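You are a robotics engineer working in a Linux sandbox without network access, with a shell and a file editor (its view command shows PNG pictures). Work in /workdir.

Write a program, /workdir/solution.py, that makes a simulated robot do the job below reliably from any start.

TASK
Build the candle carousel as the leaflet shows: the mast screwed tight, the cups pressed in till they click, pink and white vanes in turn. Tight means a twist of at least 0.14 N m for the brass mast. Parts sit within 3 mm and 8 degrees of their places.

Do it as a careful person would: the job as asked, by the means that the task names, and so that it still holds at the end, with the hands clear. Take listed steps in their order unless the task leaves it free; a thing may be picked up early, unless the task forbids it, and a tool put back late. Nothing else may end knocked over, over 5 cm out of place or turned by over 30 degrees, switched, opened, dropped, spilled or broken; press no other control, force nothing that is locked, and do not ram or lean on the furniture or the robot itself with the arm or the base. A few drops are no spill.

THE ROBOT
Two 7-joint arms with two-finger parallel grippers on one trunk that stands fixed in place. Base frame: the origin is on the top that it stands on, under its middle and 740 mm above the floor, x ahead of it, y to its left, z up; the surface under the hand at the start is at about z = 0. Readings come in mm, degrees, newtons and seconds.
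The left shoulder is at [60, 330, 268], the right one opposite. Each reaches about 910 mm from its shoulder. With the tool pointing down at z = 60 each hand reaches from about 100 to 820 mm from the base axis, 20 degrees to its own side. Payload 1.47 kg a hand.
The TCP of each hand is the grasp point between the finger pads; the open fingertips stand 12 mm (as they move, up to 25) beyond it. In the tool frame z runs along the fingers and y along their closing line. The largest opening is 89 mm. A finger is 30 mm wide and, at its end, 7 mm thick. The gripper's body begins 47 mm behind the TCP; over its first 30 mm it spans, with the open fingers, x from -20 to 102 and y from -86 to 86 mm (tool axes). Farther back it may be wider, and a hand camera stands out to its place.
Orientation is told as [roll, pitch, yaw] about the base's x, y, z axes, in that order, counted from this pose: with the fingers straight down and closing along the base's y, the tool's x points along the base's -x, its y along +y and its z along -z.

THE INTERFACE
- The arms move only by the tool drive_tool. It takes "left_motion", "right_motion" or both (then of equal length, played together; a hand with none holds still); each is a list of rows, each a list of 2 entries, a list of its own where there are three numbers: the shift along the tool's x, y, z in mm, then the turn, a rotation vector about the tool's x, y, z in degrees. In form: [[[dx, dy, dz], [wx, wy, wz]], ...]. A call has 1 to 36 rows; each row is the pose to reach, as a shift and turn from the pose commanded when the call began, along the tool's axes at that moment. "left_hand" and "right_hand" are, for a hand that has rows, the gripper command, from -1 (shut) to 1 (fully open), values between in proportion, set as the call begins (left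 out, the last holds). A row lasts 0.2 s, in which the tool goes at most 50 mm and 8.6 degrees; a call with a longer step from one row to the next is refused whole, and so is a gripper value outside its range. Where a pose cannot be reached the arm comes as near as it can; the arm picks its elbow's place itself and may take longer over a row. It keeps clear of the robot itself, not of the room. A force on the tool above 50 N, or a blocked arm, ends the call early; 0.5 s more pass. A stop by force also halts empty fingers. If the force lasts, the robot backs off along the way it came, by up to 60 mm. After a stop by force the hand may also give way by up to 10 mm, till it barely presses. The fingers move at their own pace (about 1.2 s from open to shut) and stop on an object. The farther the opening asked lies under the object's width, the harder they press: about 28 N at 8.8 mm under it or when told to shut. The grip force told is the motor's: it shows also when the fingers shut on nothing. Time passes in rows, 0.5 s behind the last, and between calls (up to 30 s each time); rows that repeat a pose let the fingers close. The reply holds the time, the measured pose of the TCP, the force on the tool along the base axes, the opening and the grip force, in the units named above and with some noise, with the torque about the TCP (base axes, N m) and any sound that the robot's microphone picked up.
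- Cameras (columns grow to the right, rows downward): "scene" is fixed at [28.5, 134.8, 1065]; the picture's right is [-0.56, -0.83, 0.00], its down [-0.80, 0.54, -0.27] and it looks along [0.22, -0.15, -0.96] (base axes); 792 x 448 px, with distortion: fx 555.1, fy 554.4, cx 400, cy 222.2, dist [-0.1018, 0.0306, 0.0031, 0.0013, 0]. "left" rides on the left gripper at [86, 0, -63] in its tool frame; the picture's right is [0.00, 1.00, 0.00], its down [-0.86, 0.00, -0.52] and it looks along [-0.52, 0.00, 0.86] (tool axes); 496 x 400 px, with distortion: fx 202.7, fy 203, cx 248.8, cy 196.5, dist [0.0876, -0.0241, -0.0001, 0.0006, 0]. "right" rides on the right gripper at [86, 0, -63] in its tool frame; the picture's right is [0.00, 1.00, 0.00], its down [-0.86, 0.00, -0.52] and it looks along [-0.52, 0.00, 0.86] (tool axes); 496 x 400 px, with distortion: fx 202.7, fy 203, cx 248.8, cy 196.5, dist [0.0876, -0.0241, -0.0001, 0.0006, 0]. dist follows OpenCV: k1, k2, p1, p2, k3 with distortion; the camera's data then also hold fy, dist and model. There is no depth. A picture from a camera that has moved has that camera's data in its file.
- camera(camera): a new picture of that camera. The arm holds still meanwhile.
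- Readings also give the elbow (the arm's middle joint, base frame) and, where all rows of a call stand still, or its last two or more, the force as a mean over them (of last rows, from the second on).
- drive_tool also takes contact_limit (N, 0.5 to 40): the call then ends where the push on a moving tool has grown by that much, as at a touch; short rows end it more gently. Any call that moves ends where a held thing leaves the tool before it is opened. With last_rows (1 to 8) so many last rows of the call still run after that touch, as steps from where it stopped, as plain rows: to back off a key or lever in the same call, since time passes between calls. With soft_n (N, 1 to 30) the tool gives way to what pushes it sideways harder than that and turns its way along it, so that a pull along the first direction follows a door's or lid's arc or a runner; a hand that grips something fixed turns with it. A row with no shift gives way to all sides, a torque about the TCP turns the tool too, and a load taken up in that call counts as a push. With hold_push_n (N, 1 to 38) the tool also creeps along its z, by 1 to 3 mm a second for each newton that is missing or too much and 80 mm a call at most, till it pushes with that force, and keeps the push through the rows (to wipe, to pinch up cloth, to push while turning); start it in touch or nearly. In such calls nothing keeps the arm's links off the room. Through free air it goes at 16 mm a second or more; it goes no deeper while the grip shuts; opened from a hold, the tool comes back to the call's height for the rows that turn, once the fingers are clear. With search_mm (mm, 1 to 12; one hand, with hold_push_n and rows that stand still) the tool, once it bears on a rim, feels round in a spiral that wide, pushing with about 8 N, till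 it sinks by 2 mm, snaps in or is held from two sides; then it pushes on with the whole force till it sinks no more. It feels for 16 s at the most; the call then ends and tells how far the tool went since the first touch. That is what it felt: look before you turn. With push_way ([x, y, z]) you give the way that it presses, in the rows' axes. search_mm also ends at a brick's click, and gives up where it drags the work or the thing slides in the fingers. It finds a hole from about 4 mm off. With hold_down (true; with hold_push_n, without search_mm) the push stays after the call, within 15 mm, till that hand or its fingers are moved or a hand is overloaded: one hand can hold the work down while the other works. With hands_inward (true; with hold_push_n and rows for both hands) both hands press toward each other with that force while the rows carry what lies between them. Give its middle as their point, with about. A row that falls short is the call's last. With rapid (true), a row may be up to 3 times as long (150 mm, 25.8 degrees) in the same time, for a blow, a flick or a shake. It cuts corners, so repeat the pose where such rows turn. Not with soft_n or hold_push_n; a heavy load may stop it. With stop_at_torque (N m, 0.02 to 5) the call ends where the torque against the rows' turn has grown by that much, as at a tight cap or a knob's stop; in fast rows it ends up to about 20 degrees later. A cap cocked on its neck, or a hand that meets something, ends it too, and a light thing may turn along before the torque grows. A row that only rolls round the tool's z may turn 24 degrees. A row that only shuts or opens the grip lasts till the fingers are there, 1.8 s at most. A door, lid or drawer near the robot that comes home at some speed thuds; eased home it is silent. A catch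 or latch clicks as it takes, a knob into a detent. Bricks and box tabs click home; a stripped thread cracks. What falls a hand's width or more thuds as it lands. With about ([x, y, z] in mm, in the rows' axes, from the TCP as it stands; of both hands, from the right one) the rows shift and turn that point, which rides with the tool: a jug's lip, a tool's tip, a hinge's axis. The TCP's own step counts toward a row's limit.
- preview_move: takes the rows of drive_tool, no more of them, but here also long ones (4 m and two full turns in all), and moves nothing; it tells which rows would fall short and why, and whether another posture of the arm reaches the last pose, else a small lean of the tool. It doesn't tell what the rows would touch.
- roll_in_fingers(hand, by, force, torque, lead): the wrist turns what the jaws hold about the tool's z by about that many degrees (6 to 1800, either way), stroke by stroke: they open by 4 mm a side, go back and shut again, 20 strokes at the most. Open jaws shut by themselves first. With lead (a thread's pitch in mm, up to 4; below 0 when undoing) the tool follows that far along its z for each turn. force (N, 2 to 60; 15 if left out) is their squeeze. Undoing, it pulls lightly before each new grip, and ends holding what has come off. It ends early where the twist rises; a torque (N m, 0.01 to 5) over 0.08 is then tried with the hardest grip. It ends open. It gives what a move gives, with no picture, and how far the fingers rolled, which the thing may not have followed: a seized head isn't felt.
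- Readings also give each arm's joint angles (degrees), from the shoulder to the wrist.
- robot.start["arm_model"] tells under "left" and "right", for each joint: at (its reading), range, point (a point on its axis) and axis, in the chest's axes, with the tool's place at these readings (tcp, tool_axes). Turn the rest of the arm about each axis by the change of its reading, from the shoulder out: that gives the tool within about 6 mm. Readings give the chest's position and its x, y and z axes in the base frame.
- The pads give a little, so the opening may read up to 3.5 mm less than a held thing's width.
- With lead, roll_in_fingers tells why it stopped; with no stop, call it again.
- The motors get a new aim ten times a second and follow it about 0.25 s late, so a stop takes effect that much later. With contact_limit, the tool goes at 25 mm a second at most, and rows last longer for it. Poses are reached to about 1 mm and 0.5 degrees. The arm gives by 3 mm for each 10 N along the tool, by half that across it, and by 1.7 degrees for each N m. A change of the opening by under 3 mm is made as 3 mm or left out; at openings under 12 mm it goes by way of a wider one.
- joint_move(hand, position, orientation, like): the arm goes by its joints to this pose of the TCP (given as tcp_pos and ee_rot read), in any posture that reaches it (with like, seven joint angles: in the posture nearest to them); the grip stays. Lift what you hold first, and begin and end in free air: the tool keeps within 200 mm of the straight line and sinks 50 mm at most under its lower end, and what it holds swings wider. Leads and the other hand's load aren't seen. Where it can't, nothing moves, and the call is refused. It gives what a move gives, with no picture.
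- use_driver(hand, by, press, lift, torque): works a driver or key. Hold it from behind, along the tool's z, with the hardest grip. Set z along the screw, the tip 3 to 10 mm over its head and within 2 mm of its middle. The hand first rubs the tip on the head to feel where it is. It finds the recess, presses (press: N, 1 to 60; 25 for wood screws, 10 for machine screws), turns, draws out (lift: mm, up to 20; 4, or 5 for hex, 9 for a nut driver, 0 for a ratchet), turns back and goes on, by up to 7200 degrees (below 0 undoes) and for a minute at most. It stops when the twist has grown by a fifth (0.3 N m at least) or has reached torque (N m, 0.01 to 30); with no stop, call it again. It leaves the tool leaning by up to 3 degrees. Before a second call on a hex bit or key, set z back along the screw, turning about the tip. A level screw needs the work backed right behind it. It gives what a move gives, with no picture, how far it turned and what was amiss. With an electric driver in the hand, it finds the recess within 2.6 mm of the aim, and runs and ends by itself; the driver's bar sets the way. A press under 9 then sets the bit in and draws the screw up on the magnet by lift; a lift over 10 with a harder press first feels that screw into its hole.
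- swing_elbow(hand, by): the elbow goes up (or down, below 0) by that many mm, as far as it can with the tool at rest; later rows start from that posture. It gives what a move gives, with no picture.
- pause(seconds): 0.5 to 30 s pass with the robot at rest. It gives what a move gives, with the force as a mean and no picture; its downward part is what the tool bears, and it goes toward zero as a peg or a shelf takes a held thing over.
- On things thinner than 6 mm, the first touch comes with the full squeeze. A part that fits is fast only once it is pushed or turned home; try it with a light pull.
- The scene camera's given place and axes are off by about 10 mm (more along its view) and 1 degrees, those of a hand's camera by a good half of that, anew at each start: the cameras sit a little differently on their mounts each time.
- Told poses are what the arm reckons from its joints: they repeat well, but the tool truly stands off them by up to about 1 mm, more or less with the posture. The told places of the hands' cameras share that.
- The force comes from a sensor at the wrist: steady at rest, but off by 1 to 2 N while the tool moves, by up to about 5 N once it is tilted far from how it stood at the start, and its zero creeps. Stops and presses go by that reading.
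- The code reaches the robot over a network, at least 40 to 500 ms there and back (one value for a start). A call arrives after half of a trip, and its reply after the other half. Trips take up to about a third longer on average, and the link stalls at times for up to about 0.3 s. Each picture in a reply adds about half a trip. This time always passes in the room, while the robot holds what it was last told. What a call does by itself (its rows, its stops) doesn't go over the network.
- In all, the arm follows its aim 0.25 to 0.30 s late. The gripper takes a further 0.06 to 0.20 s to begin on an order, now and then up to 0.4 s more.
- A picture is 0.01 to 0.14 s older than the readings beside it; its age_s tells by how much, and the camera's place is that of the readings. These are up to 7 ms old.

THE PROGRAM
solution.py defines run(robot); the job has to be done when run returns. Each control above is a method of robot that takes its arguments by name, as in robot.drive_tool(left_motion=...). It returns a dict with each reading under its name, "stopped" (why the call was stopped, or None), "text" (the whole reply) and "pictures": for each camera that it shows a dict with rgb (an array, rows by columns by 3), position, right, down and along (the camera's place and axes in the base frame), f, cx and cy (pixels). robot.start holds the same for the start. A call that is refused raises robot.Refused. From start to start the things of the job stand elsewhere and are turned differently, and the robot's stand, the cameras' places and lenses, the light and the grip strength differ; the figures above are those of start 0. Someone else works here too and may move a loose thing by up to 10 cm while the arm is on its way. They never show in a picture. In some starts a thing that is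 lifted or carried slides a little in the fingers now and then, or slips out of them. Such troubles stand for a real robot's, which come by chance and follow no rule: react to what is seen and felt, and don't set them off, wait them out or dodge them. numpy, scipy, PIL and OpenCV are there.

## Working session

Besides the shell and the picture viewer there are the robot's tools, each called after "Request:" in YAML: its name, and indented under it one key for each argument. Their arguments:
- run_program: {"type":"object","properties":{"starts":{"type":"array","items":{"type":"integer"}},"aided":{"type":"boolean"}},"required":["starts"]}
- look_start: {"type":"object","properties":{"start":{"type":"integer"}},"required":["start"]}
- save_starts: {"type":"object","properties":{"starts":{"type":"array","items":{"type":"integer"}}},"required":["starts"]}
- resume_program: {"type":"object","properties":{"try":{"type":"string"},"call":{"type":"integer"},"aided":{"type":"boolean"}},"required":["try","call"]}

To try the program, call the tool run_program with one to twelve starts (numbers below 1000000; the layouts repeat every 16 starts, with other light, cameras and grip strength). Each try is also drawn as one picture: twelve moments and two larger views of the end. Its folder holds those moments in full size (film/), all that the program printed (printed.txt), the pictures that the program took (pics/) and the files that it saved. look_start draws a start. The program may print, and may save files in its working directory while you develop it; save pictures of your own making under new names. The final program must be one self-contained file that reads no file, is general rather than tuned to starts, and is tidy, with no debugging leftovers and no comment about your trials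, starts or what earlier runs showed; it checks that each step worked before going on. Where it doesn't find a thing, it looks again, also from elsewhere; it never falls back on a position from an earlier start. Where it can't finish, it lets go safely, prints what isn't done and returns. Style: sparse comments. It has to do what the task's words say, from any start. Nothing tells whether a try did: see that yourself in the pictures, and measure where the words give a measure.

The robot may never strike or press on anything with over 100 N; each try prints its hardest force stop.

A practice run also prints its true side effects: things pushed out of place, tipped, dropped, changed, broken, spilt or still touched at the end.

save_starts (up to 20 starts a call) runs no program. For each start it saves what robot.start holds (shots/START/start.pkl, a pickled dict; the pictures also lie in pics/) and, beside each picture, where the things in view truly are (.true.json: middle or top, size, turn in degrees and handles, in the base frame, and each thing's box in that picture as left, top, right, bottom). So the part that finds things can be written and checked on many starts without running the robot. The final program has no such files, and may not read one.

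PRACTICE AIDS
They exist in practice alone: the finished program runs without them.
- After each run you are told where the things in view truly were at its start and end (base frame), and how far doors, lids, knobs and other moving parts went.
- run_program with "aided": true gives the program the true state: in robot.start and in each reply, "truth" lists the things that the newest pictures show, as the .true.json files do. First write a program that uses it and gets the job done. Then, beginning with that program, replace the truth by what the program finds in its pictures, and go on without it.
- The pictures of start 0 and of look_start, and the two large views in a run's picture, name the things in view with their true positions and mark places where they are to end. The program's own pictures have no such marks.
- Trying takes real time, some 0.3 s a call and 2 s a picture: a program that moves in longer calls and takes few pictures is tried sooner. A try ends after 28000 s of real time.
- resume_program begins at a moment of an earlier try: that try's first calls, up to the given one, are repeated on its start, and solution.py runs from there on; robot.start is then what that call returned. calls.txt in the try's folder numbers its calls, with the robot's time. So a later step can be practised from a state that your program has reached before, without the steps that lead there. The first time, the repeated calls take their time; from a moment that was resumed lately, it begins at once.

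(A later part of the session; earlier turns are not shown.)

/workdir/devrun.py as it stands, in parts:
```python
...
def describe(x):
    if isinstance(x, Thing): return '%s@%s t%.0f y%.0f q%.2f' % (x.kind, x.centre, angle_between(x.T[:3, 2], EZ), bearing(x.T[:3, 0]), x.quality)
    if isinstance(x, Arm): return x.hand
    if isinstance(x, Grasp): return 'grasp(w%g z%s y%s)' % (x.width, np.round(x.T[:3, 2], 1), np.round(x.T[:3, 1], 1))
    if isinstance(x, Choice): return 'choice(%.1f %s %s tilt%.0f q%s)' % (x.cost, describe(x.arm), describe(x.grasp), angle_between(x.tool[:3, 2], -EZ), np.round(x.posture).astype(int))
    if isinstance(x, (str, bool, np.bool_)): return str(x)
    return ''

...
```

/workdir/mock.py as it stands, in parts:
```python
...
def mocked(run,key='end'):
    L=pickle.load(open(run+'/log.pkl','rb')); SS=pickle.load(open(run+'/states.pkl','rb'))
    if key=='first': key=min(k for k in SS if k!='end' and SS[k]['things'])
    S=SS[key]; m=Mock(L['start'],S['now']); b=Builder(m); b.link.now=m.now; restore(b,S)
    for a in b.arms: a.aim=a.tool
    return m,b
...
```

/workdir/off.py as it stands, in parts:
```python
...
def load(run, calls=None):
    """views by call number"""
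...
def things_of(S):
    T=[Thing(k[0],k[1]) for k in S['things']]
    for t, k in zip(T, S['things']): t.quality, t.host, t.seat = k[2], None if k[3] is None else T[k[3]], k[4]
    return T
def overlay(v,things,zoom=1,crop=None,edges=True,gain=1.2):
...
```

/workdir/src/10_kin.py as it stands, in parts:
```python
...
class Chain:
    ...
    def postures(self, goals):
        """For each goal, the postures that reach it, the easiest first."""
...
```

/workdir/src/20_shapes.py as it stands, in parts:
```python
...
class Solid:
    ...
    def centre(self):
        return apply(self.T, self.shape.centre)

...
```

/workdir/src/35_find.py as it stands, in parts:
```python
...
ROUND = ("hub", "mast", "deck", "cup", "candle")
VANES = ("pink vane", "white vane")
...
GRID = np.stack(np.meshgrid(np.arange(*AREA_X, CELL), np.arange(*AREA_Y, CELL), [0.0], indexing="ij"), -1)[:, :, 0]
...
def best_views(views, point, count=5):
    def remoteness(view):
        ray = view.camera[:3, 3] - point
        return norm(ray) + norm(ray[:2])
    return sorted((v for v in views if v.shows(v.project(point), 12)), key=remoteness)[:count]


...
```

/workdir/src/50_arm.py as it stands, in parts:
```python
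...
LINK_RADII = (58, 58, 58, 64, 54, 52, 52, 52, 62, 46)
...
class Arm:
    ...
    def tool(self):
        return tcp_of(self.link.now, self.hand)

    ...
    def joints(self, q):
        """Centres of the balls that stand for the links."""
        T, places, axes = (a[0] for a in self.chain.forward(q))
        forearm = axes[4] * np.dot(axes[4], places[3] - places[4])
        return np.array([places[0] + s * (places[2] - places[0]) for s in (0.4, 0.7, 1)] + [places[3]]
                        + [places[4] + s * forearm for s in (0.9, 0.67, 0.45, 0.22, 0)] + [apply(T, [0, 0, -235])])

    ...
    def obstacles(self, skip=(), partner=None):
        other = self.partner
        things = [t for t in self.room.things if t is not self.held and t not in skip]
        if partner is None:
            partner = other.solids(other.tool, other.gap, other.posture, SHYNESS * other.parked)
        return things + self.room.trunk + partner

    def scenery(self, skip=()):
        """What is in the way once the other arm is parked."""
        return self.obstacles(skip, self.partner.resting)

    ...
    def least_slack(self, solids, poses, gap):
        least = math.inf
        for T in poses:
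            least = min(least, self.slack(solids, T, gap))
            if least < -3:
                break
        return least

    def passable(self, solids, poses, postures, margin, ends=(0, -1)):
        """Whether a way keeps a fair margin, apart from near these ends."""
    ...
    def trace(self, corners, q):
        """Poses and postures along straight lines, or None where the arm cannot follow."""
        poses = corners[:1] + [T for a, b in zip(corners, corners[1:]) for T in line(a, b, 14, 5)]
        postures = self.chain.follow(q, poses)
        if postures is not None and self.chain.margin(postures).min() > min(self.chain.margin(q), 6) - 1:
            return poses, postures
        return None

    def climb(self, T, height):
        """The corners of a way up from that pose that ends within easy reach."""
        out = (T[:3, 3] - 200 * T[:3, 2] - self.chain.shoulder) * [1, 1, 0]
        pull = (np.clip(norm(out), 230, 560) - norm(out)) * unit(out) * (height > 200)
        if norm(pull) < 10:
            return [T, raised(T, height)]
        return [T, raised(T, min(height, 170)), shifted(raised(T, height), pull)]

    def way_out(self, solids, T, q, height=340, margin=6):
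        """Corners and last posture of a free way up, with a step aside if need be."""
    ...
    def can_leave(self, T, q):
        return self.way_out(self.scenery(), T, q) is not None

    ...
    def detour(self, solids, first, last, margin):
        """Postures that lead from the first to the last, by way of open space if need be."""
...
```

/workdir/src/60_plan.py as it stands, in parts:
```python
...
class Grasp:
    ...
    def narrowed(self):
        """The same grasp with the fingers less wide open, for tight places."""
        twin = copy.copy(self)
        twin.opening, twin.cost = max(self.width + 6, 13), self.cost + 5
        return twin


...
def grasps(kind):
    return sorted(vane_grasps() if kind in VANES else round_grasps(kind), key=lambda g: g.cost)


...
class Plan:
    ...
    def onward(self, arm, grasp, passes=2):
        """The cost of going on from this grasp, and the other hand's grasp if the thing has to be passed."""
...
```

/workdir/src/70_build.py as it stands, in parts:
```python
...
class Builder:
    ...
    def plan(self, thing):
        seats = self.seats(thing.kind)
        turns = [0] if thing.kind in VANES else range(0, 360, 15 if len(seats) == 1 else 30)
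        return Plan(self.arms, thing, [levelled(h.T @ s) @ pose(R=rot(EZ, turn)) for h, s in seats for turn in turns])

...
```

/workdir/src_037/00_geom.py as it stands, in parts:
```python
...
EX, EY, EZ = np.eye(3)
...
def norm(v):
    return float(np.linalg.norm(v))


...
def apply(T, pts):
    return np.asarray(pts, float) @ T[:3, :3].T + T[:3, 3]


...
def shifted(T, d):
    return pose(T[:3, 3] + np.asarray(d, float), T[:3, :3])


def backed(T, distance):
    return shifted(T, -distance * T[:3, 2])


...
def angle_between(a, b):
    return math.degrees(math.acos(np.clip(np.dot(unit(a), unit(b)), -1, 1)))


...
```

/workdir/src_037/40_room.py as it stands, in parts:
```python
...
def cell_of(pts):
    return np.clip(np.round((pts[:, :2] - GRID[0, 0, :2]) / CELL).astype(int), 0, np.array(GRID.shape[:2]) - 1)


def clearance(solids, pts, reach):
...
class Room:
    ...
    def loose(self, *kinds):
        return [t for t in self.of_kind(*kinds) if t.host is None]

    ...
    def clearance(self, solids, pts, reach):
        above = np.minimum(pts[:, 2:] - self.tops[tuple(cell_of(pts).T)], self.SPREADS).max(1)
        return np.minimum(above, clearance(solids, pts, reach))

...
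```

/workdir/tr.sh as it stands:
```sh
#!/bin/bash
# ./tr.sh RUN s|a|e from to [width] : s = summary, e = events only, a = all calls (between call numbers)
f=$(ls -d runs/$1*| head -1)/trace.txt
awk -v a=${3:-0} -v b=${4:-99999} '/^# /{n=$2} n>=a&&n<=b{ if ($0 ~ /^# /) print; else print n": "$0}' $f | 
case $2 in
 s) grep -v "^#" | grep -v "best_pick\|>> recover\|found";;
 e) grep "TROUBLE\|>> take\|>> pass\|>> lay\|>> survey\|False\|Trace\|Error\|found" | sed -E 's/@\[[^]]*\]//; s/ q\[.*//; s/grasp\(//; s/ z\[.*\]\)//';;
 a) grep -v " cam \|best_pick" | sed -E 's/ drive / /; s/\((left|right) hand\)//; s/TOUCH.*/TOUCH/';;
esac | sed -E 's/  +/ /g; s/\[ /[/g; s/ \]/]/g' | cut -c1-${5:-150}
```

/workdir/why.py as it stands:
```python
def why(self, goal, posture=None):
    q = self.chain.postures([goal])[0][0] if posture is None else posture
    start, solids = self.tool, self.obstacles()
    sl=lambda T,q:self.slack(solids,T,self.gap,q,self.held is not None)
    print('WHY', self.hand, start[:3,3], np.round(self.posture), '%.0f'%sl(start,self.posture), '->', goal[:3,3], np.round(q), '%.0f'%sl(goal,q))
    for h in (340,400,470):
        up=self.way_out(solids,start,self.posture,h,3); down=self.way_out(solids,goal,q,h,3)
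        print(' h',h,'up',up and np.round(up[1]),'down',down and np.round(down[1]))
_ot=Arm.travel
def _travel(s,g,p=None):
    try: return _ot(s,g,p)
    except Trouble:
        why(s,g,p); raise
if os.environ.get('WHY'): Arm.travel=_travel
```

View /workdir/v/a.png

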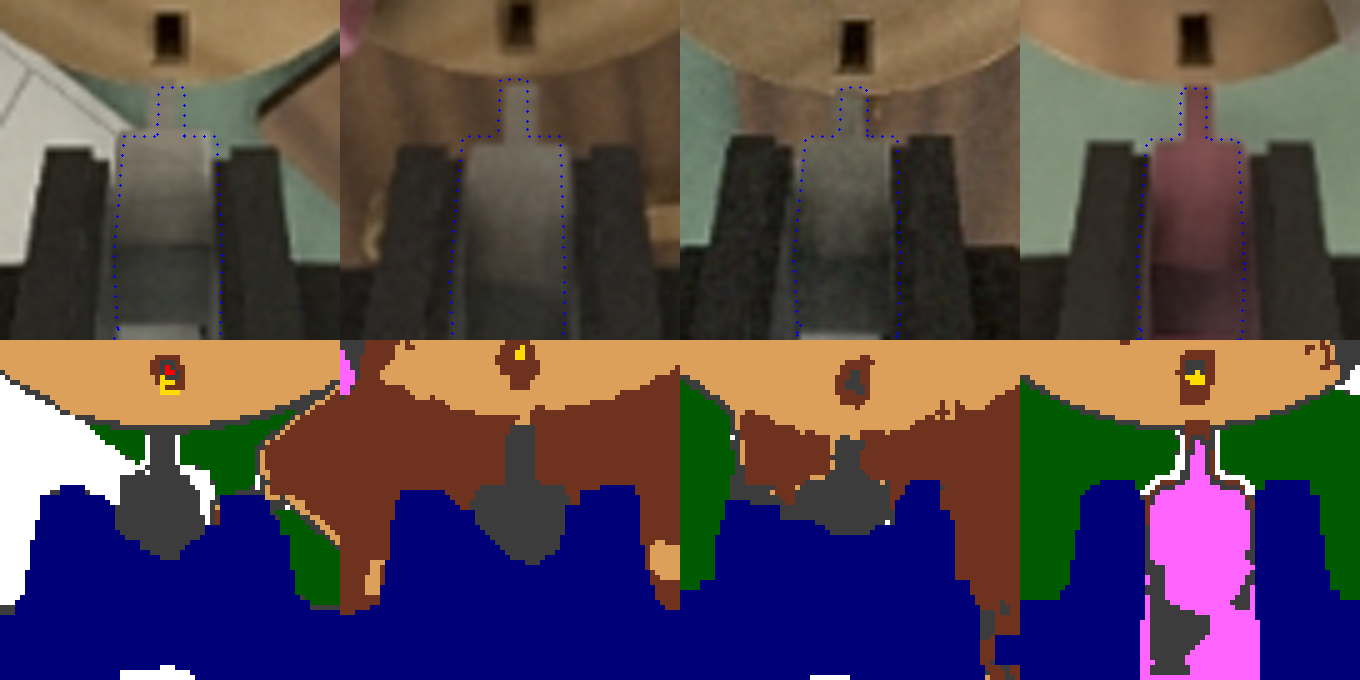

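```bash
cd /workdir && ./tr.sh 039_start3 a 0 700 170 | grep -B6 "does not click" | grep "hold_pu\|sink\|TROUB" | cut -c1-130 | head -14; ./tr.sh 039_start2 a 385 400 170 | grep "hold_pu\|sink\|TROUB" | cut -c1-170; ./tr.sh 039_start3 a 0 700 170 | grep -B1 -A1 "snap" | cut -c1-120 | head -8; ./tr.sh 039_start1 a 868 900 170 | cut -c1-150 | head -24
```

```text
# 322 L 6 hold_pu=26 t643 [480.9 -35.1 57.6] [0 -24 121] F [0.1 -5.1 13.] g 18.4 head pan, tilt: [3.3, 59.5]
# 323 L 8 hold_pu=35 t646 [482.5 -37.6 52.4] [-1 -25 121] F [-2.8 -3.7 34.4] g 18.4 head pan, tilt: [3.3, 59.5]
326: !! TROUBLE in put the cup does not click
# 340 L 6 hold_pu=26 t673 [372.6 -20. 53.3] [0 -26 27] F [-4.1 6.1 18.8] g 18.4 head pan, tilt: [3.3, 59.5]
# 341 L 8 hold_pu=35 t676 [372.7 -21.1 52.6] [0 -26 28] F [-8.6 11.1 34.2] g 18.4 head pan, tilt: [3.3, 59.5]
343: !! TROUBLE in put the cup does not click
# 359 L 6 hold_pu=26 t705 [482.7 -18.7 87.1] [0 -24 177] F [-2.1 0.1 2.8] g 18.4 head pan, tilt: [3.3, 59.5]
# 360 L 8 hold_pu=35 t707 [484.1 -23.8 60.2] [1 -18 177] F [-13.5 2.4 21.8] g 18.4 head pan, tilt: [3.3, 59.5]
363: !! TROUBLE in put the cup does not click
# 530 L 6 hold_pu=26 t997 [388. -12.5 59.2] [0 0 -109] F [-6.8 7.4 25.7] g 18.4 head pan, tilt: [3.3, 59.5]
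# 531 L 8 hold_pu=35 t999 [387.8 -13.4 58.5] [0 0 -109] F [-11. 9.6 35.6] g 18.4 head pan, tilt: [3.3, 59.5]
533: !! TROUBLE in put the cup does not click
# 546 L 6 hold_pu=26 t1020 [388. -12.3 58.9] [0 0 -109] F [-8.3 8.5 27.5] g 18.4 head pan, tilt: [3.3, 59.5]
# 547 L 8 hold_pu=35 t1023 [387.7 -13.2 58.4] [1 0 -109] F [-10.8 9.8 34.9] g 18.4 head pan, tilt: [3.3, 59.5]
# 397 L 6 hold_pu=26 t810 [329.6 437.3 59.5] [0 0 -145] F [-0.6 -0.1 1.] g 18.4
# 398 L 8 hold_pu=35 t812 [329.1 437.1 49.8] [0 0 -145] F [-0.9 0. 1.1] g 18.4 heard: snap stopped in row 7 : the force on the tool passed i
# 199 R 5 contact=3 t448 [379.6 66.3 54.5] [0 0 112] F [1. -0.9 1.] g 18.9 head pan, tilt: [3.3, 59.5] stopped in row 3 
# 200 R 6 hold_pu=26 t450 [379.2 67.6 50.2] [0 0 112] F [-8.8 -11.6 27.5] g 18.4 head pan, tilt: [3.3, 59.5] heard: snap
# 201 R 3 t451 [379.5 67.2 50.3] [0 0 112] F [-2.2 -3.9 10.4] g 18.4 head pan, tilt: [3.3, 59.5]
--
# 240 L 5 contact=3 t513 [461.5 54.5 54.4] [0 0 22] F [-0.6 0.7 1.] g 19.2 head pan, tilt: [3.3, 59.5] stopped in row 3 
# 241 L 6 hold_pu=26 t515 [462.5 55.1 50.2] [0 0 22] F [-11.2 9.9 27.1] g 18.9 head pan, tilt: [3.3, 59.5] heard: snap
# 242 L 3 t516 [462.3 54.9 50.3] [0 0 22] F [-3.6 2.9 9.] g 18.9 head pan, tilt: [3.3, 59.5]
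--
# 868 R 2 contact=5 t1612 [355. 30.9 252.] [0 -2 -54] F [-0.8 -0.5 0.8] g 12.3
# 869 R 16 contact=3 t1615 [355.1 31.6 235.5] [0 -2 -54] F [-0.7 -0.6 1.5] g 12.3 stopped in row 14 : TOUCH
# 870 R 6 hold_pu=2 t1617 [354.4 31. 235.5] [0 -2 -54] F [0.1 -0.8 1.8] g 12.3
# 871 R 2 right_h=-0.63 t1618 [354.3 31. 235.4] [0 -2 -54] F [-0.5 -0.6 1.] g 16.5
# 872 R 6 t1620 [355. 31.6 255.3] [0 -2 -54] F [-0.5 -0.8 0.8] g 16.5
# 873 R 4 t1622 [353.9 32.3 285.2] [0 -2 -54] F [-0.8 -0.3 1.1] g 16.5
# 874 R 2 right_h=-0.32 t1623 [353.9 32.4 285.1] [0 -2 -54] F [-0.7 -0.4 1.] g 30.3
# 875 R 2 t1624 [364.7 21.7 302.3] [0 0 -60] F [-0.7 -0.6 0.7] g 30.3
# 877 R 10 t1628 [380.7 21.2 302.4] [0 0 -120] F [-1. -0.7 1.] g 30.0
878: track base@[336.7 56.7 17.5] t0 y88 q0.88 True TRUE [0.3 0.3 -0.5] t0 y-137
878: track hub@[336.8 55.7 191.7] t2 y4 q0.50 True TRUE [0.2 0.3 0.3] t2 y64
878: in_place white vane [1.3 -0.1 -0.2] [-0.7 2.7 1.7] True
878: ==== step at call 878 mount a pink vane cpu 132
# 879 R 2 right_h=1.0 t1632 [380.7 21.1 302.4] [0 0 -120] F [-0.9 -0.7 1.] g 88.5
# 880 R 2 t1634 [380.4 20.8 340.2] [0 0 -120] F [-0.6 -0.5 0.9] g 88.5
# 881 R joint 0 t1636 [508.9 -255.7 339.9] [0 0 180] F [-0.7 -0.8 1.1] g 88.5
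# 882 R 7 t1638 [509.1 -255.3 108.] [0 0 -180] F [-0.4 -0.6 1.] g 88.5
# 884 R 10 t1641 [500.2 -268.6 108.1] [0 0 120] F [-0.9 -0.4 0.9] g 88.5
885: track pink vane@[493.1 -254.7 8.7] t72 y-130 q0.81 True TRUE [-0.1 0.7 -0.7] t73 y-130
885: >> take pink vane@[493.1 -254.7 8.7] t72 y-130 q0.81 choice(14.9 right grasp(w2 z[0. 0.9 0.5] y[-0. 0.5 -0.9]) tilt48 q[28 15 -2 143 -91 43 -122]
# 886 R 2 right_h=-0.68 t1645 [500.3 -268.6 108.1] [0 0 120] F [-0.9 -0.3 0.9] g 14.4
# 887 R 4 t1647 [500.1 -268.9 199.5] [0 0 120] F [-0.8 -0.6 0.8] g 14.4
# 888 R 22 t1652 [473.7 -244.1 200.3] [13 -26 -102] F [0.4 0.3 0.6] g 14.4
# 889 R 22 t1658 [448.1 -218.7 200.2] [-48 1 50] F [1. 0.9 0.4] g 14.4
```

```bash
cd /workdir && (./tr.sh 039_start3 s 290 365 140;  ./tr.sh 039_start3 s 505 548 140; ./tr.sh 039_start2 s 370 400 140) | grep "grip\|sink\|>> take" | cut -c1-125; for s in 0 1 2 3 5 6; do ./tr.sh 039_start$s s | grep "grip" | awk -v s=$s '{ if (match($0,/chg [0-9.]+/)) { c=substr($0,RSTART+4,RLENGTH-4)+0; if (c>3) print s": "$0 } }'; done | cut -c1-110
```

```text
291: grip [0.9 0. 1.2] [0. -0.1 -0.] chg 0.3/0.0 q0.36 
298: sink cup aim [-0.3 -0.7] at [0.1 -0.3 10.6] miss cam [1. -1.]
300: grip [0.9 0. 1.3] [0. -0.1 -0.] chg 0.1/0.0 q0.37 
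307: sink cup aim [-1. 0.] at [-0.6 0.5 10.7] miss cam [1. -1.]
309: grip [0.9 0. 1.3] [0. -0.1 -0.] chg 0.0/0.0 q0.37 
312: grip [-4.6 0. -10.6] [0. -0.1 -0.] chg 0.0/0.0 q0.01 
315: grip [-12.4 -0. -27.4] [0. -0.1 -0.] chg 0.0/0.0 q0.03 
321: sink cup aim [0. -0.] at [0.3 -0. -3.] IN cam [1. -1.]
331: grip [-12.4 -0. -27.4] [0. -0.1 -0.] chg 0.0/0.0 q0.05 
333: grip [-12.4 -0. -27.4] [0. -0.1 -0.] chg 0.0/0.0 q0.05 
339: sink cup aim [0. -0.] at [-0.3 0.3 -3.3] IN cam [1. -1.]
347: grip [-12.4 -0. -27.4] [0. -0.1 -0.] chg 0.0/0.0 q0.05 
349: grip [-12.4 -0. -27.4] [0. -0.1 -0.] chg 0.0/0.0 q0.00 
352: grip [-29.3 -0.5 -64.8] [0. -0.1 -0.] chg 0.0/0.0 q0.00 
358: sink cup aim [0. -0.] at [-0.3 -0.4 -3.6] IN cam [1. -1.]
511: grip [-0.6 0. 0.4] [-0.1 -0.1 0.2] chg 0.2/0.3 q0.57 
518: grip [-0.6 0. 1.8] [-0.1 -0.1 0.2] chg 1.4/0.0 q0.44 
520: grip [-0.6 0. 1.5] [-0.1 -0.1 0.2] chg 0.3/0.0 q0.39 
523: grip [-0.6 -0. -16.7] [-0.1 -0.1 0.2] chg 0.0/0.0 q0.05 
529: sink cup aim [-0. -0.] at [0.1 0. -3.5] IN cam [-1. 0.]
537: grip [-0.6 -0. -16.7] [-0.1 -0.1 0.2] chg 0.0/0.0 q0.15 
539: grip [-0.6 -0. -16.7] [-0.1 -0.1 0.2] chg 0.0/0.0 q0.13 
545: sink cup aim [-0. 0.] at [0.3 0.4 -3.7] IN cam [-1. 0.]
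375: sink cup aim [0. -0.] at [0.1 0.2 4.3] IN cam [-1. 1.]
385: grip [0.1 -0. -13.1] [-0. -0.1 0.] chg 0.0/0.0 q0.04 TRUE [-0.3 0.4 14.2] t0 y-99
387: grip [0.1 -0. -13.1] [-0. -0.1 0.] chg 0.0/0.0 q0.10 TRUE [-0.4 1.2 14.2] t0 y-144
390: grip [0.2 0.1 -45.8] [-0. -0.1 0.] chg 0.0/0.0 q0.04 
396: sink cup aim [0. -0.] at [0.1 0. -2.3] IN cam [-1. 1.]
0: 1180: grip [-1.4 0.3 5.5] [0.1 0. -0.2] chg 7.6/0.0 q0.53 TRUE [0.9 -6.9 -5.4] t54 y116
0: 1197: grip [-5.5 0.2 -2.1] [-0.1 3.5 -0.2] chg 6.3/3.5 q0.55 TRUE [1.4 -3.6 -0.4] t54 y116
1: 134: grip [2.4 0. -2.4] [0. -1.3 -0.] chg 3.1/1.5 q0.42 TRUE [3.5 -0.4 0.3] t1 y-90
1: 855: grip [-2.4 0.1 5.4] [0.2 -1.8 0.2] chg 6.0/1.8 q0.61 TRUE [-0.9 1.8 -1.2] t47 y179
2: 1171: grip [-0.5 -0. -5.1] [0. 0. -0.] chg 5.3/0.0 q0.49 TRUE [-0.6 1.9 1.7] t89 y162
3: 775: grip [-0.5 0. 1.6] [-0. 0.1 -0.] chg 3.4/0.0 q0.39 TRUE [0.1 -0.3 -6.7] t1 y137
3: 930: grip [-1.1 0. 3.6] [-0. 2.6 0.] chg 3.7/2.6 q0.66 TRUE [0.3 -1.8 -2.8] t90 y-144
```

```bash
cd /workdir && python - <<'E'
import pickle, numpy as np
for run,ns in (('039_start3',(309,310,311,312,313,520,521,522)),('039_start2',(376,377,378,379,380,381,382,383,387,388,389))):
    L=pickle.load(open('runs/%s/log.pkl'%run,'rb'))['log']
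    for n in ns:
        name,kw,r=L[n-1]
        if name!='camera':
            h='left'
            print(n,kw,r[h+'_tcp_pos'],r[h+'_wrist_force'],str(r['stopped'])[:150])
E
grep -c "contact=5.*TOUCH\|contact=5.*changed" runs/039_start*/trace.txt
```

```text
310 {'contact_limit': 5} [370.3, -8.6, 74.6] [0.0, 0.2, -0.3] stopped in row 5 (left hand): the force on the tool changed by as much as was asked; the commanded pose now lies on the row's line, as far along as th
311 {} [370.3, -9.6, 92.8] [0.0, 0.1, -0.3] None
313 {'contact_limit': 5} [380.2, -4.4, 93.1] [0.3, -0.1, -0.2] stopped in row 4 (left hand): the force on the tool changed by as much as was asked; the commanded pose now lies on the row's line, as far along as th
521 {'contact_limit': 5} [416.4, -17.5, 78.1] [0.1, -0.1, -0.1] stopped in row 7 (left hand): the force on the tool changed by as much as was asked; the commanded pose now lies on the row's line, as far along as th
522 {} [416.0, -17.2, 96.2] [0.0, 0.0, -0.1] None
376 {'hold_push_n': 26, 'push_way': [-0.0, 0.0017453283658983086, 0.9999984769132876]} [394.0, 384.4, 67.1] [-11.0, -1.7, 26.4] None
377 {'hold_push_n': 35, 'push_way': [-0.003490651415223732, -0.0, 0.9999939076577904]} [394.6, 384.2, 67.1] [-13.6, -3.8, 34.6] None
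378 {} [394.3, 384.5, 67.2] [-1.8, 0.5, 7.2] None
379 {} [393.3, 384.1, 66.9] [-0.3, 0.1, 0.6] None
380 {'contact_limit': 12} [392.7, 383.8, 96.9] [-0.4, 0.3, -0.4] None
381 {'contact_limit': 12} [393.4, 384.5, 126.8] [-0.4, 0.2, -0.2] None
382 {} [393.0, 384.5, 339.8] [-0.3, 0.1, -0.3] None
383 {'hand': 'left', 'position': [392.7680679321064, 384.542037956515, 339.99999999996396], 'orientation': [2.0097243121244257e-07, -0.09989968419862189, -54.625090322784864], 'like': [-9.347159226816805, -27.40766978479213, -0.009809485710724252, 124.49146794851238, 0.0984098896812452, 82.895360959335, 116.01824120396289]} [393.0, 384.9, 339.9] [-0.3, 0.2, 0.1] None
388 {'contact_limit': 5} [360.9, 414.2, 107.2] [-0.5, 0.2, -0.1] stopped in row 2 (left hand): the force on the tool changed by as much as was asked; the commanded pose now lies on the row's line, as far along as th
389 {} [361.2, 414.4, 125.4] [-0.3, 0.3, -0.1] None
runs/039_start0/trace.txt:0
runs/039_start1/trace.txt:0
runs/039_start2/trace.txt:3
runs/039_start3/trace.txt:5
runs/039_start5/trace.txt:0
runs/039_start6/trace.txt:0
```

```bash
cd /workdir && (./tr.sh 039_start3 s 280 335 140 | grep "track" | tail -7;  ./tr.sh 039_start3 s 515 540 140| grep track; ./tr.sh 039_start2 s 350 392 140 | grep "track\|grip\|sink\|take") | cut -c1-115; ./tr.sh 039_start1 a 890 900 170 | cut -c1-130 | head -12
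```

```text
291: track base@[417.3 20.8 17.5] t0 y-52 q0.66 True TRUE [-2.3 -0.8 -0.5] t0 y171
300: track base@[417.7 20.5 17.5] t0 y-54 q0.65 True TRUE [-2.7 -0.5 -0.5] t0 y172
309: track base@[417.3 20.7 17.5] t0 y127 q0.63 True TRUE [-2.3 -0.7 -0.5] t0 y172
312: track base@[424.6 21.8 17.5] t0 y127 q0.74 True TRUE [-1.6 1.2 -0.5] t0 y175
315: track base@[430.3 23.8 17.5] t0 y46 q0.73 True TRUE [-1.3 1.2 -0.5] t0 y175
331: track base@[428.8 26.1 17.5] t0 y-50 q0.83 True TRUE [0.2 -1.1 -0.5] t0 y175
333: track base@[429. 25.9 17.5] t0 y-48 q0.58 True TRUE [-0. -0.9 -0.5] t0 y175
518: track base@[429.7 25.3 17.5] t0 y41 q0.92 True TRUE [0.3 0.7 -0.5] t0 y176
520: track base@[429.8 25.2 17.5] t0 y131 q0.92 True TRUE [0.2 0.8 -0.5] t0 y176
523: track base@[430.9 28.2 17.5] t0 y41 q0.90 True TRUE [0.1 0.8 -0.5] t0 y176
537: track base@[430.5 28.3 17.5] t0 y41 q0.92 True TRUE [0.5 0.7 -0.5] t0 y176
539: track base@[430.5 28.2 17.5] t0 y41 q0.93 True TRUE [0.5 0.8 -0.5] t0 y176
353: grip [0.1 -0. 0.1] [-0. -0.1 0.] chg 0.2/0.0 q0.53 TRUE [-0.5 0.7 -0.1] t0 y-93
355: grip [0.1 -0. -0.9] [-0. -0.1 0.] chg 0.9/0.0 q0.54 TRUE [-0. 0.3 0.2] t1 y170
355: track base@[384.5 440.7 17.5] t0 y5 q0.85 True TRUE [-0.5 0.3 -0.5] t0 y-40
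357: grip [0.1 -0. -0.2] [-0. -0.1 0.] chg 0.6/0.0 q0.45 TRUE [0.1 0.3 -0.1] t1 y170
357: track base@[384.6 440.7 17.5] t0 y5 q0.84 True TRUE [-0.6 0.3 -0.5] t0 y-40
364: sink cup aim [0. 0.] at [0. -0.1 7.4] miss cam [-1. 1.]
366: grip [0.1 -0. -0.4] [-0. -0.1 0.] chg 0.1/0.0 q0.44 TRUE [0.1 0.7 0.5] t1 y170
366: track base@[384.5 440.6 17.5] t0 y95 q0.74 True TRUE [-0.5 0.4 -0.5] t0 y-40
369: grip [0.1 -0. -13.1] [-0. -0.1 0.] chg 0.0/0.0 q0.07 TRUE [-0.1 1. 13.2] t1 y-172
369: track base@[387.4 442.2 17.5] t0 y95 q0.77 True TRUE [-0.4 -0.2 -0.5] t0 y-40
375: sink cup aim [0. -0.] at [0.1 0.2 4.3] IN cam [-1. 1.]
385: grip [0.1 -0. -13.1] [-0. -0.1 0.] chg 0.0/0.0 q0.04 TRUE [-0.3 0.4 14.2] t0 y-99
385: track base@[387.1 442.4 17.5] t0 y-2 q0.81 True TRUE [-0.1 -0.4 -0.5] t0 y-40
387: grip [0.1 -0. -13.1] [-0. -0.1 0.] chg 0.0/0.0 q0.10 TRUE [-0.4 1.2 14.2] t0 y-144
387: track base@[387.3 442.5 17.5] t0 y6 q0.86 True TRUE [-0.3 -0.5 -0.5] t0 y-40
390: grip [0.2 0.1 -45.8] [-0. -0.1 0.] chg 0.0/0.0 q0.04 
390: track base@[387.4 442.6 17.5] t0 y6 q0.92 True TRUE [-0.4 -0.6 -0.5] t0 y-40
# 890 R 5 t1659 [447.8 -219.6 73.2] [-48 1 50] F [0.9 1.2 0.4] g 14.4
891: track pink vane@[493.2 -254.8 9.] t73 y-130 q0.82 True TRUE [-0.2 0.8 -1.] t73 y-130
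# 892 R 4 contact=5 t1662 [462.6 -232.1 55.6] [-47 2 50] F [0.8 1.1 0.3] g 14.4
# 893 R 2 contact=5 t1663 [464.2 -233.3 54.5] [-47 2 50] F [0.6 1.1 0.] g 14.4
# 894 R 2 contact=5 t1664 [465.8 -233.7 53.7] [-47 2 50] F [0.8 1.2 0.3] g 14.4
# 895 R 8 contact=4 t1666 [481.4 -248.4 33.2] [-47 2 50] F [0.9 1.4 0.5] g 14.4
# 896 R 3 right_h=-1.0 t1668 [481.5 -248.3 33.2] [-47 2 50] F [1. 1.4 0.5] g 2.1
# 897 R 6 t1670 [481.3 -248.3 58.1] [-47 2 50] F [0.8 1. 0.3] g 2.1
# 898 R 4 t1671 [481.3 -249.5 102.1] [-47 2 50] F [0.9 1.1 0.4] g 0.0 stopped in row 4 : the held thing left the tool;
898: !! TROUBLE in take the pink vane left the fingers
898: >> recover
898: ==== step at call 898 mount a pink vane cpu 136
```

```bash
cd /workdir && cat > t49.py <<'E'
exec(open('mock.py').read().split("if __name__")[0])
np.set_printoptions(precision=0)
run,key,k=sys.argv[1],sys.argv[2],int(sys.argv[3])
m,b=mocked('runs/'+run,int(key) if key!='end' else key); arm=b.arms[k]; arm.partner.parked=True
print(arm.posture, arm.tool[:3,3], arm.chain.low, arm.chain.high); solids=arm.obstacles()
def tell(T,q):
    pts,need=arm.cloud(round(arm.gap)); r=[]
    P=apply(T,pts); r.append(((arm.room.clearance([],P,20)-need).min(),'hand clutter'))
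    c=arm.room.clearance([],arm.joints(q),88)-LINK_RADII; r.append((c.min(),'link%d clutter'%c.argmin()))
    for s in solids+[arm.column]:
        r.append((min((clearance([s],P,20)-need).min(),99),'hand',getattr(s,'kind',s.centre.round())))
        if s is not arm.column: c=clearance([s],arm.joints(q),88)-LINK_RADII; r.append((c.min(),'link%d'%c.argmin(),getattr(s,'kind',s.centre.round())))
    return min(r,key=lambda x:x[0])
print(tell(arm.tool,arm.posture))
for h in (200,340,470):
    c=arm.climb(arm.tool,h); w=arm.trace(c,arm.posture); print(h,[x[:3,3] for x in c],w and (w[1][-1],min((tell(T,q) for T,q in zip(*w)),key=lambda x:x[0])), w and arm.passable(solids,*w,3,[0]))
q=arm.chain.postures([arm.berth])[0][0]; print('berth',q)
for h in (340,400,470,540):
    up=arm.way_out(solids,arm.tool,arm.posture,h,3); down=arm.way_out(solids,arm.berth,q,h,3)
    print(h,up and up[1],down and down[1], up and down and arm.detour(solids,up[1],down[1],3))
E
python t49.py 039_start1 end 1; ./tr.sh 039_start0 a 1112 1120 130 | cut -c1-130 | tail -5; ./tr.sh 039_start0 a 1147 1152 130;  python t49.py 039_start0 1149 1
```

```text
[  23.    2.    3.  146.  -79.   44. -139.] [ 481. -250.  102.] [-175. -116. -175.   -3. -175.  -95. -175.] [175. 118. 175. 181. 175. 178. 175.]
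(np.float64(15.0), 'hand clutter')
200 [array([ 481., -250.,  102.]), array([ 481., -250.,  200.])] (array([  24.,  -13.,    3.,  145.,  -63.,   49., -159.]), (np.float64(15.0), 'hand clutter')) True
340 [array([ 481., -250.,  102.]), array([ 481., -250.,  340.])] None None
470 [array([ 481., -250.,  102.]), array([ 481., -250.,  470.])] None None
berth [-50.  -9.  -0.  95.  -0.  94. -40.]
340 None [-50.  -9.  -0.  95.  -0.  94. -40.] None
400 None [-50.  -9.  -0.  95.  -0.  94. -40.] None
470 None [-50.  -5.  -0.  82.  -0. 103. -40.] None
540 None [-50.   5.  -0.  56.  -0. 119. -40.] None
1118: !! TROUBLE in take the right arm finds no free way
1118: >> recover
1118: ==== step at call 1118 mount a pink vane cpu 167
# 1119 L 2 left_ha=1.0 t2049 [329.8 649.8 419.6] [0 0 -170] F [-0.9 0.3 0.] g 88.5
# 1120 R 7 t2051 [169.2 -29.2 339.9] [0 0 -30] F [-1.7 0.3 0.3] g 14.0
# 1147 R 6 t2109 [154.3 -6.5 55.1] [16 1 -162] F [-1.3 0.1 0.8] g 12.9
# 1148 R 5 t2111 [153.9 -6.6 100.6] [16 1 -162] F [-1.5 -0.1 0.7] g 12.9
1149: grip [-0.4 -0. -1.2] [-0. -0.1 0.] chg 0.7/0.0 q0.67 TRUE [0.3 0.5 -0.1] t72 y-72
1149: >> pass_over right grasp(w2 z[-1. 0. 0.] y[0. -0.5 0.9])
1149: !! TROUBLE in pass_over the right arm finds no free way
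1149: >> recover
# 1150 R 7 contact=12 t2120 [154.1 -6.8 129.6] [16 0 -162] F [-1.7 -0.1 -1.3] g 12.9
# 1151 R 8 contact=12 t2123 [154.7 -6.6 160.6] [16 1 -162] F [-1.5 0. 0.7] g 12.9
# 1152 R 7 contact=12 t2125 [154.1 -6.4 189.9] [16 1 -162] F [-1.7 0. 0.8] g 12.9
1152: ==== step at call 1152 mount a pink vane cpu 186
1152: >> pass_over right grasp(w2 z[-1. 0. 0.] y[0. -0.5 0.9])
[ 70.  -3.   8. 142. -10.  56.  68.] [154.  -7. 101.] [-175. -116. -175.   -3. -175.  -95. -175.] [175. 118. 175. 181. 175. 178. 175.]
(np.float64(-1.7325951319242012), 'hand', 'pink vane')
200 [array([154.,  -7., 101.]), array([154.,  -7., 200.])] (array([ 71., -13.,   8., 133.,  -7.,  73.,  64.]), (np.float64(-5.562993491762569), 'hand', 'pink vane')) False
340 [array([154.,  -7., 101.]), array([154.,  -7., 340.])] (array([ 71., -16.,   8., 113.,  -7.,  96.,  60.]), (np.float64(-5.860251861517023), 'hand', 'pink vane')) False
470 [array([154.,  -7., 101.]), array([154.,  -7., 470.])] (array([ 71.,  -9.,   9.,  84.,  -8., 118.,  58.]), (np.float64(-5.9660138138710845), 'hand', 'pink vane')) False
berth [-50.  -9.  -0.  95.  -0.  94. -40.]
340 None [-50.  -9.  -0.  95.  -0.  94. -40.] None
400 None [-50.  -9.  -0.  95.  -0.  94. -40.] None
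470 None [-50.  -5.  -0.  82.  -0. 103. -40.] None
540 None [-50.   5.  -0.  56.  -0. 119. -40.] None
```

```bash
cd /workdir && cat t45.py; cat t44.py; cat why.py | head -30; for s in 2 3 6; do ./tr.sh 039_start$s e | tail -4 | cut -c1-400; done
```

```text
exec(open('mock.py').read().split("if __name__")[0])
r=sys.argv[1]; c=np.array(eval(sys.argv[2]),float)
m,b=mocked(glob.glob('runs/'+r+'*')[0],'first'); t=min(b.room.loose(*ROUND,*VANES),key=lambda t:norm(t.centre-c))
SS,V=load(r); V={k:v for k,v in V.items() if k<45}
cv2.imwrite('v/a.png',np.hstack([overlay(v,[t]+b.room.of_kind('vane tray'),3,(t.centre,60)) for v in best_views(list(V.values()),t.centre,4)]))
arm=b.arms[int(sys.argv[3]) if len(sys.argv)>3 else 1]; solids=arm.scenery(); rows=[]
for g in grasps(t.kind):
    T=t.T@g.T; tilt=angle_between(T[:3,2],-EZ)
    if tilt<66:
        s=[(arm.least_slack([u],[backed(T,d) for d in (0,14,32,60)],g.opening),getattr(u,'kind','robot')) for u in solids if norm(u.centre-t.centre)<250]
        rows.append((round(min(s)[0],1),min(s)[1],g.width,round(tilt),g.final))
print(t.T[:3,3],t.T[:3,:3].round(2)); print(sorted(rows,reverse=True)[:14])
exec(open('mock.py').read().split("if __name__")[0])
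# pick options of each loose vane with all else mounted
for r in sys.argv[1].split(','):
    m,b=mocked(glob.glob('runs/'+r+'*')[0],'first'); base=b.only('base')
    for kind in ('mast','deck','cup','candle','hub'):
        for t in b.room.loose(kind):
            h,s=b.seats(kind)[0]; t.T,t.host,t.seat=h.T@s,h,s
    o=[]
    V=b.room.loose(*VANES)
    for t in V:
        b.room.things=[u for u in b.room.things if u not in V]+[t]; t0=time.time()
        P=b.plan(t); p=P.best_pick()
        o.append('%s(%d,%d,%d t%d):%s/%.0fs'%(t.kind[0],*t.centre,angle_between(t.T[:3,2],EZ),'%s%g/t%.0f/c%.0f'%(p.arm.hand[0].upper(),p.grasp.width,angle_between(p.tool[:3,2],-EZ),p.cost) if p else 'NONE',time.time()-t0))
    print(r,' '.join(o),flush=True)
def why(self, goal, posture=None):
    q = self.chain.postures([goal])[0][0] if posture is None else posture
    start, solids = self.tool, self.obstacles()
    sl=lambda T,q:self.slack(solids,T,self.gap,q,self.held is not None)
    print('WHY', self.hand, start[:3,3], np.round(self.posture), '%.0f'%sl(start,self.posture), '->', goal[:3,3], np.round(q), '%.0f'%sl(goal,q))
    for h in (340,400,470):
        up=self.way_out(solids,start,self.posture,h,3); down=self.way_out(solids,goal,q,h,3)
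        print(' h',h,'up',up and np.round(up[1]),'down',down and np.round(down[1]))
_ot=Arm.travel
def _travel(s,g,p=None):
    try: return _ot(s,g,p)
    except Trouble:
        why(s,g,p); raise
if os.environ.get('WHY'): Arm.travel=_travel
1635: !! TROUBLE in step no pink vane is found where it can be taken
1635: >> survey
1676: found base:0.84 mast:0.83 deck:0.62 cup:0.76 cup:0.69 cup:0.67 cup:0.71 cand:0.67 cand:0.65 cand:0.68 hub:0.47 cand:0.66 pink:0.82 whit:0.85 pin
1676: !! TROUBLE in step no pink vane is found where it can be taken
1553: !! TROUBLE in step no white vane is found where it can be taken
1553: >> survey
1602: found base:0.79 mast:0.85 deck:0.59 cup:0.71 cup:0.68 hub:0.52 cup:0.73 cand:0.65 cand:0.62 cand:0.62 cand:0.63 pink:0.86 pink:0.85 pink:0.85 wh
1617: !! TROUBLE in step no white vane is found where it can be taken
1522: !! TROUBLE in step no pink vane is found where it can be taken
1522: >> survey
1563: found base:0.81 hub:0.53 mast:0.82 deck:0.59 cup:0.70 cup:0.62 cup:0.71 cup:0.64 cand:0.64 cand:0.66 cand:0.68 cand:0.64 pink:0.81 whit:0.87 pin
1563: !! TROUBLE in step no pink vane is found where it can be taken
```

```bash
cd /workdir && cat > t45.py <<'E'
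exec(open('mock.py').read().split("if __name__")[0])
# why no pick: run key x,y,z
np.set_printoptions(precision=0)
r,key=sys.argv[1],sys.argv[2]; c=np.array(eval(sys.argv[3]),float)
m,b=mocked(glob.glob('runs/'+r+'*')[0],int(key) if key.isdigit() else key); L=b.room.loose(*ROUND,*VANES)
if not L: print('none loose'); sys.exit()
t=min(L,key=lambda t:norm(t.centre-c)); print(describe(t))
P=b.plan(t)
for arm in b.arms:
    solids=arm.scenery(); others=arm.scenery([t]); rows=[]
    for g in grasps(t.kind):
        T=t.T@g.T; tilt=angle_between(T[:3,2],-EZ)
        if tilt<66:
            g=g.narrowed(); pts,need=arm.cloud(round(g.opening)); W=np.concatenate([apply(backed(T,d),pts) for d in (0,14,32,60)]); N=np.tile(need,4)
            s=[((clearance([u],W,20)-N).min(),getattr(u,'kind','robot')) for u in solids if norm(u.centre-t.centre)<300]+[((arm.room.clearance([],W,20)-N).min(),'clutter/table')]
            up=arm.least_slack(others, [shifted(T, h * EZ) for h in (0, 20, 45, 70)], g.width)
            rows.append((round(float(min(min(s)[0],up)),1),min(s)[1] if min(s)[0]<=up+.5 else 'lift',g.width,round(tilt)))
    picks=P.picks(arm,P.grasps)
    print(arm.hand,sorted(rows,reverse=True)[:7],'picks',len(picks),[(round(p.cost),arm.can_leave(backed(p.tool,60),p.posture),P.onward(arm,p.grasp)[0]) for p in picks[:5]])
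E
python t45.py 039_start2 end 520,335,8; python t45.py 039_start3 end 333,-344,8; python t45.py 039_start6 end 241,-6,8
```

```text
pink vane@[520. 334.   9.] t75 y100 q0.81
left [(-65.6, 'clutter/table', 12, 3), (-66.2, 'clutter/table', 12, 3), (-67.6, 'clutter/table', 12, 3), (-68.2, 'clutter/table', 12, 3), (-69.6, 'clutter/table', 12, 3), (-70.2, 'clutter/table', 12, 3), (-70.4, 'clutter/table', 12, 3)] picks 0 []
right [(-65.6, 'clutter/table', 12, 3), (-66.2, 'clutter/table', 12, 3), (-67.6, 'clutter/table', 12, 3), (-68.2, 'clutter/table', 12, 3), (-69.6, 'clutter/table', 12, 3), (-70.2, 'clutter/table', 12, 3), (-70.4, 'clutter/table', 12, 3)] picks 0 []
white vane@[ 332. -346.    9.] t68 y-127 q0.62
left [(-1.9, 'vane tray', 2, 56), (-3.4, 'vane tray', 2, 56), (-4.1, 'lift', 2, 56), (-4.5, 'vane tray', 2, 52), (-4.5, 'vane tray', 2, 52), (-5.5, 'vane tray', 2, 56), (-6.3, 'vane tray', 12, 6)] picks 0 []
right [(4.5, 'white vane', 2, 52), (4.5, 'white vane', 2, 52), (0.9, 'clutter/table', 2, 52), (0.9, 'clutter/table', 2, 52), (0.1, 'vane tray', 2, 52), (0.0, 'vane tray', 2, 52), (-1.9, 'vane tray', 2, 56)] picks 0 []
pink vane@[240.  -6.  10.] t75 y81 q0.65
left [(-4.6, 'pink vane', 12, 4), (-4.7, 'pink vane', 12, 4), (-4.7, 'pink vane', 12, 4), (-4.8, 'pink vane', 12, 4), (-4.9, 'pink vane', 12, 4), (-5.1, 'lift', 12, 4), (-5.3, 'pink vane', 12, 15)] picks 0 []
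right [(-3.5, 'lift', 2, 57), (-4.6, 'pink vane', 12, 4), (-4.7, 'pink vane', 12, 4), (-4.7, 'pink vane', 12, 4), (-4.8, 'pink vane', 12, 4), (-4.9, 'pink vane', 12, 4), (-5.1, 'lift', 12, 4)] picks 0 []
```

```bash
cd /workdir && cat > t54.py <<'E'
exec(open('mock.py').read().split("if __name__")[0])
ims=[]
for item in sys.argv[1].split(','):
    r,key=item.split(':'); SS=pickle.load(open(glob.glob('runs/'+r+'*')[0]+'/states.pkl','rb'))
    if key=='first': key=min(k for k in SS if k!='end' and SS[k]['things'])
    S=SS[int(key) if str(key).isdigit() else key]; H=S['heights']
    im=cv2.applyColorMap(np.clip(H,0,255).astype(np.uint8),cv2.COLORMAP_JET); im[H==0]=(90,90,90); im[(H==0)&S['mat']]=(60,130,60)
    for t in things_of(S):
        if not t.shape.flat or 1:
            c=cell_of(apply(t.T,t.shape.points)); im[c[:,0],c[:,1]]=(255,255,255) if not t.shape.flat else (120,170,200)
    m=np.argwhere(S['mat']); print(item,'mat x to',GRID[m[:,0].max(),0,0],'y',GRID[0,m[:,1].min(),1],GRID[0,m[:,1].max(),1])
    ims.append(cv2.resize(im[::-1,::-1],None,fx=1.7,fy=1.7,interpolation=0))
while len(ims)%2: ims.append(ims[0]*0)
cv2.imwrite('v/a.png',np.vstack([np.hstack(ims[i:i+2]) for i in range(0,len(ims),2)]))
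E
python t54.py 039_start2:first,039_start2:end,039_start0:first,039_start0:end
```

```text
039_start2:first mat x to 748.0 y -680.0 880.0
039_start2:end mat x to 748.0 y -680.0 880.0
039_start0:first mat x to 696.0 y -680.0 528.0
039_start0:end mat x to 696.0 y -680.0 528.0
```

View /workdir/v/a.png

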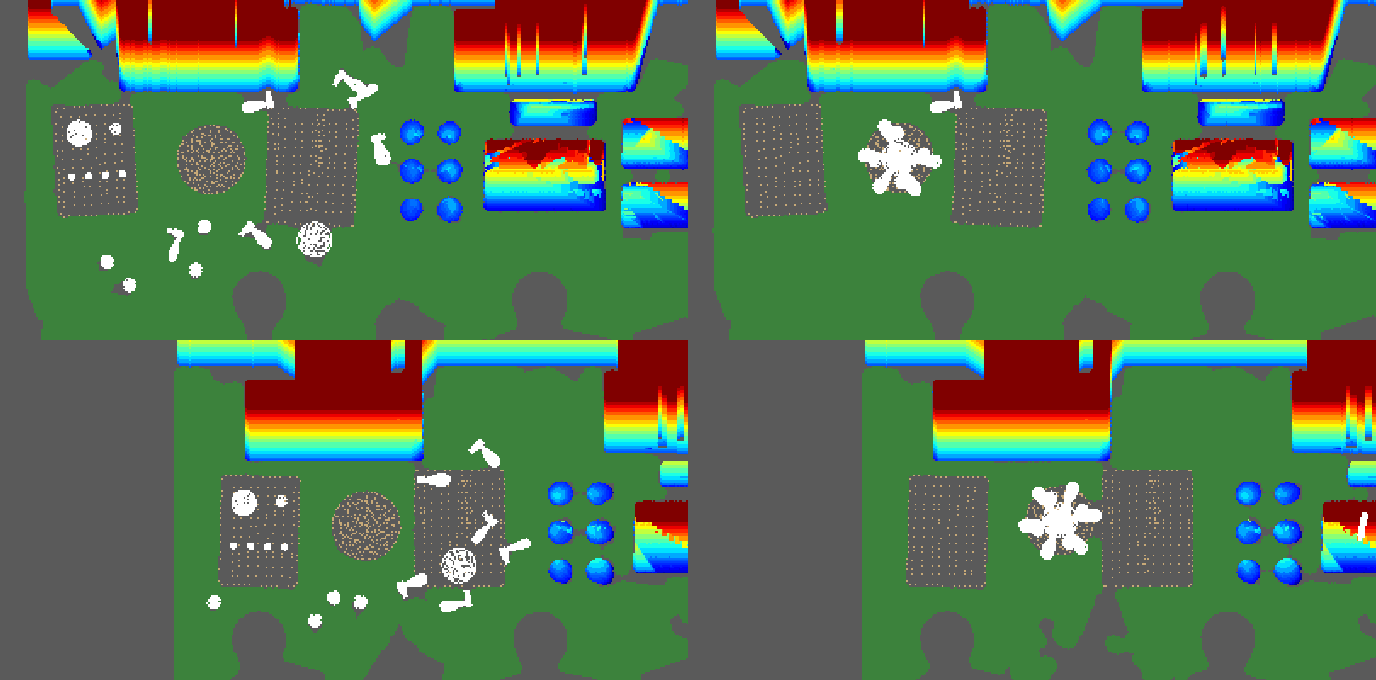

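```bash
cd /workdir && cat > t55.py <<'E'
exec(open('mock.py').read().split("if __name__")[0])
ims=[]
for r,c in (('039_start2',(520,335,8)),('039_start3',(333,-344,8))):
    SS,V=load(r,range(0,60)); c=np.array(c,float); T=things_of(SS['end']); t=min(T,key=lambda t:norm(t.centre-c))
    ims.append(np.hstack([overlay(v,[t],2,(c,85)) for v in best_views(list(V.values()),c,4)]))
    for u in {u['name']:u for v in V.values() for u in v.truth}.values():
        if 'leaflet' in u['name']: print(u)
cv2.imwrite('v/a.png',np.vstack(ims))
E
python t55.py
```

```text
(no output)
```

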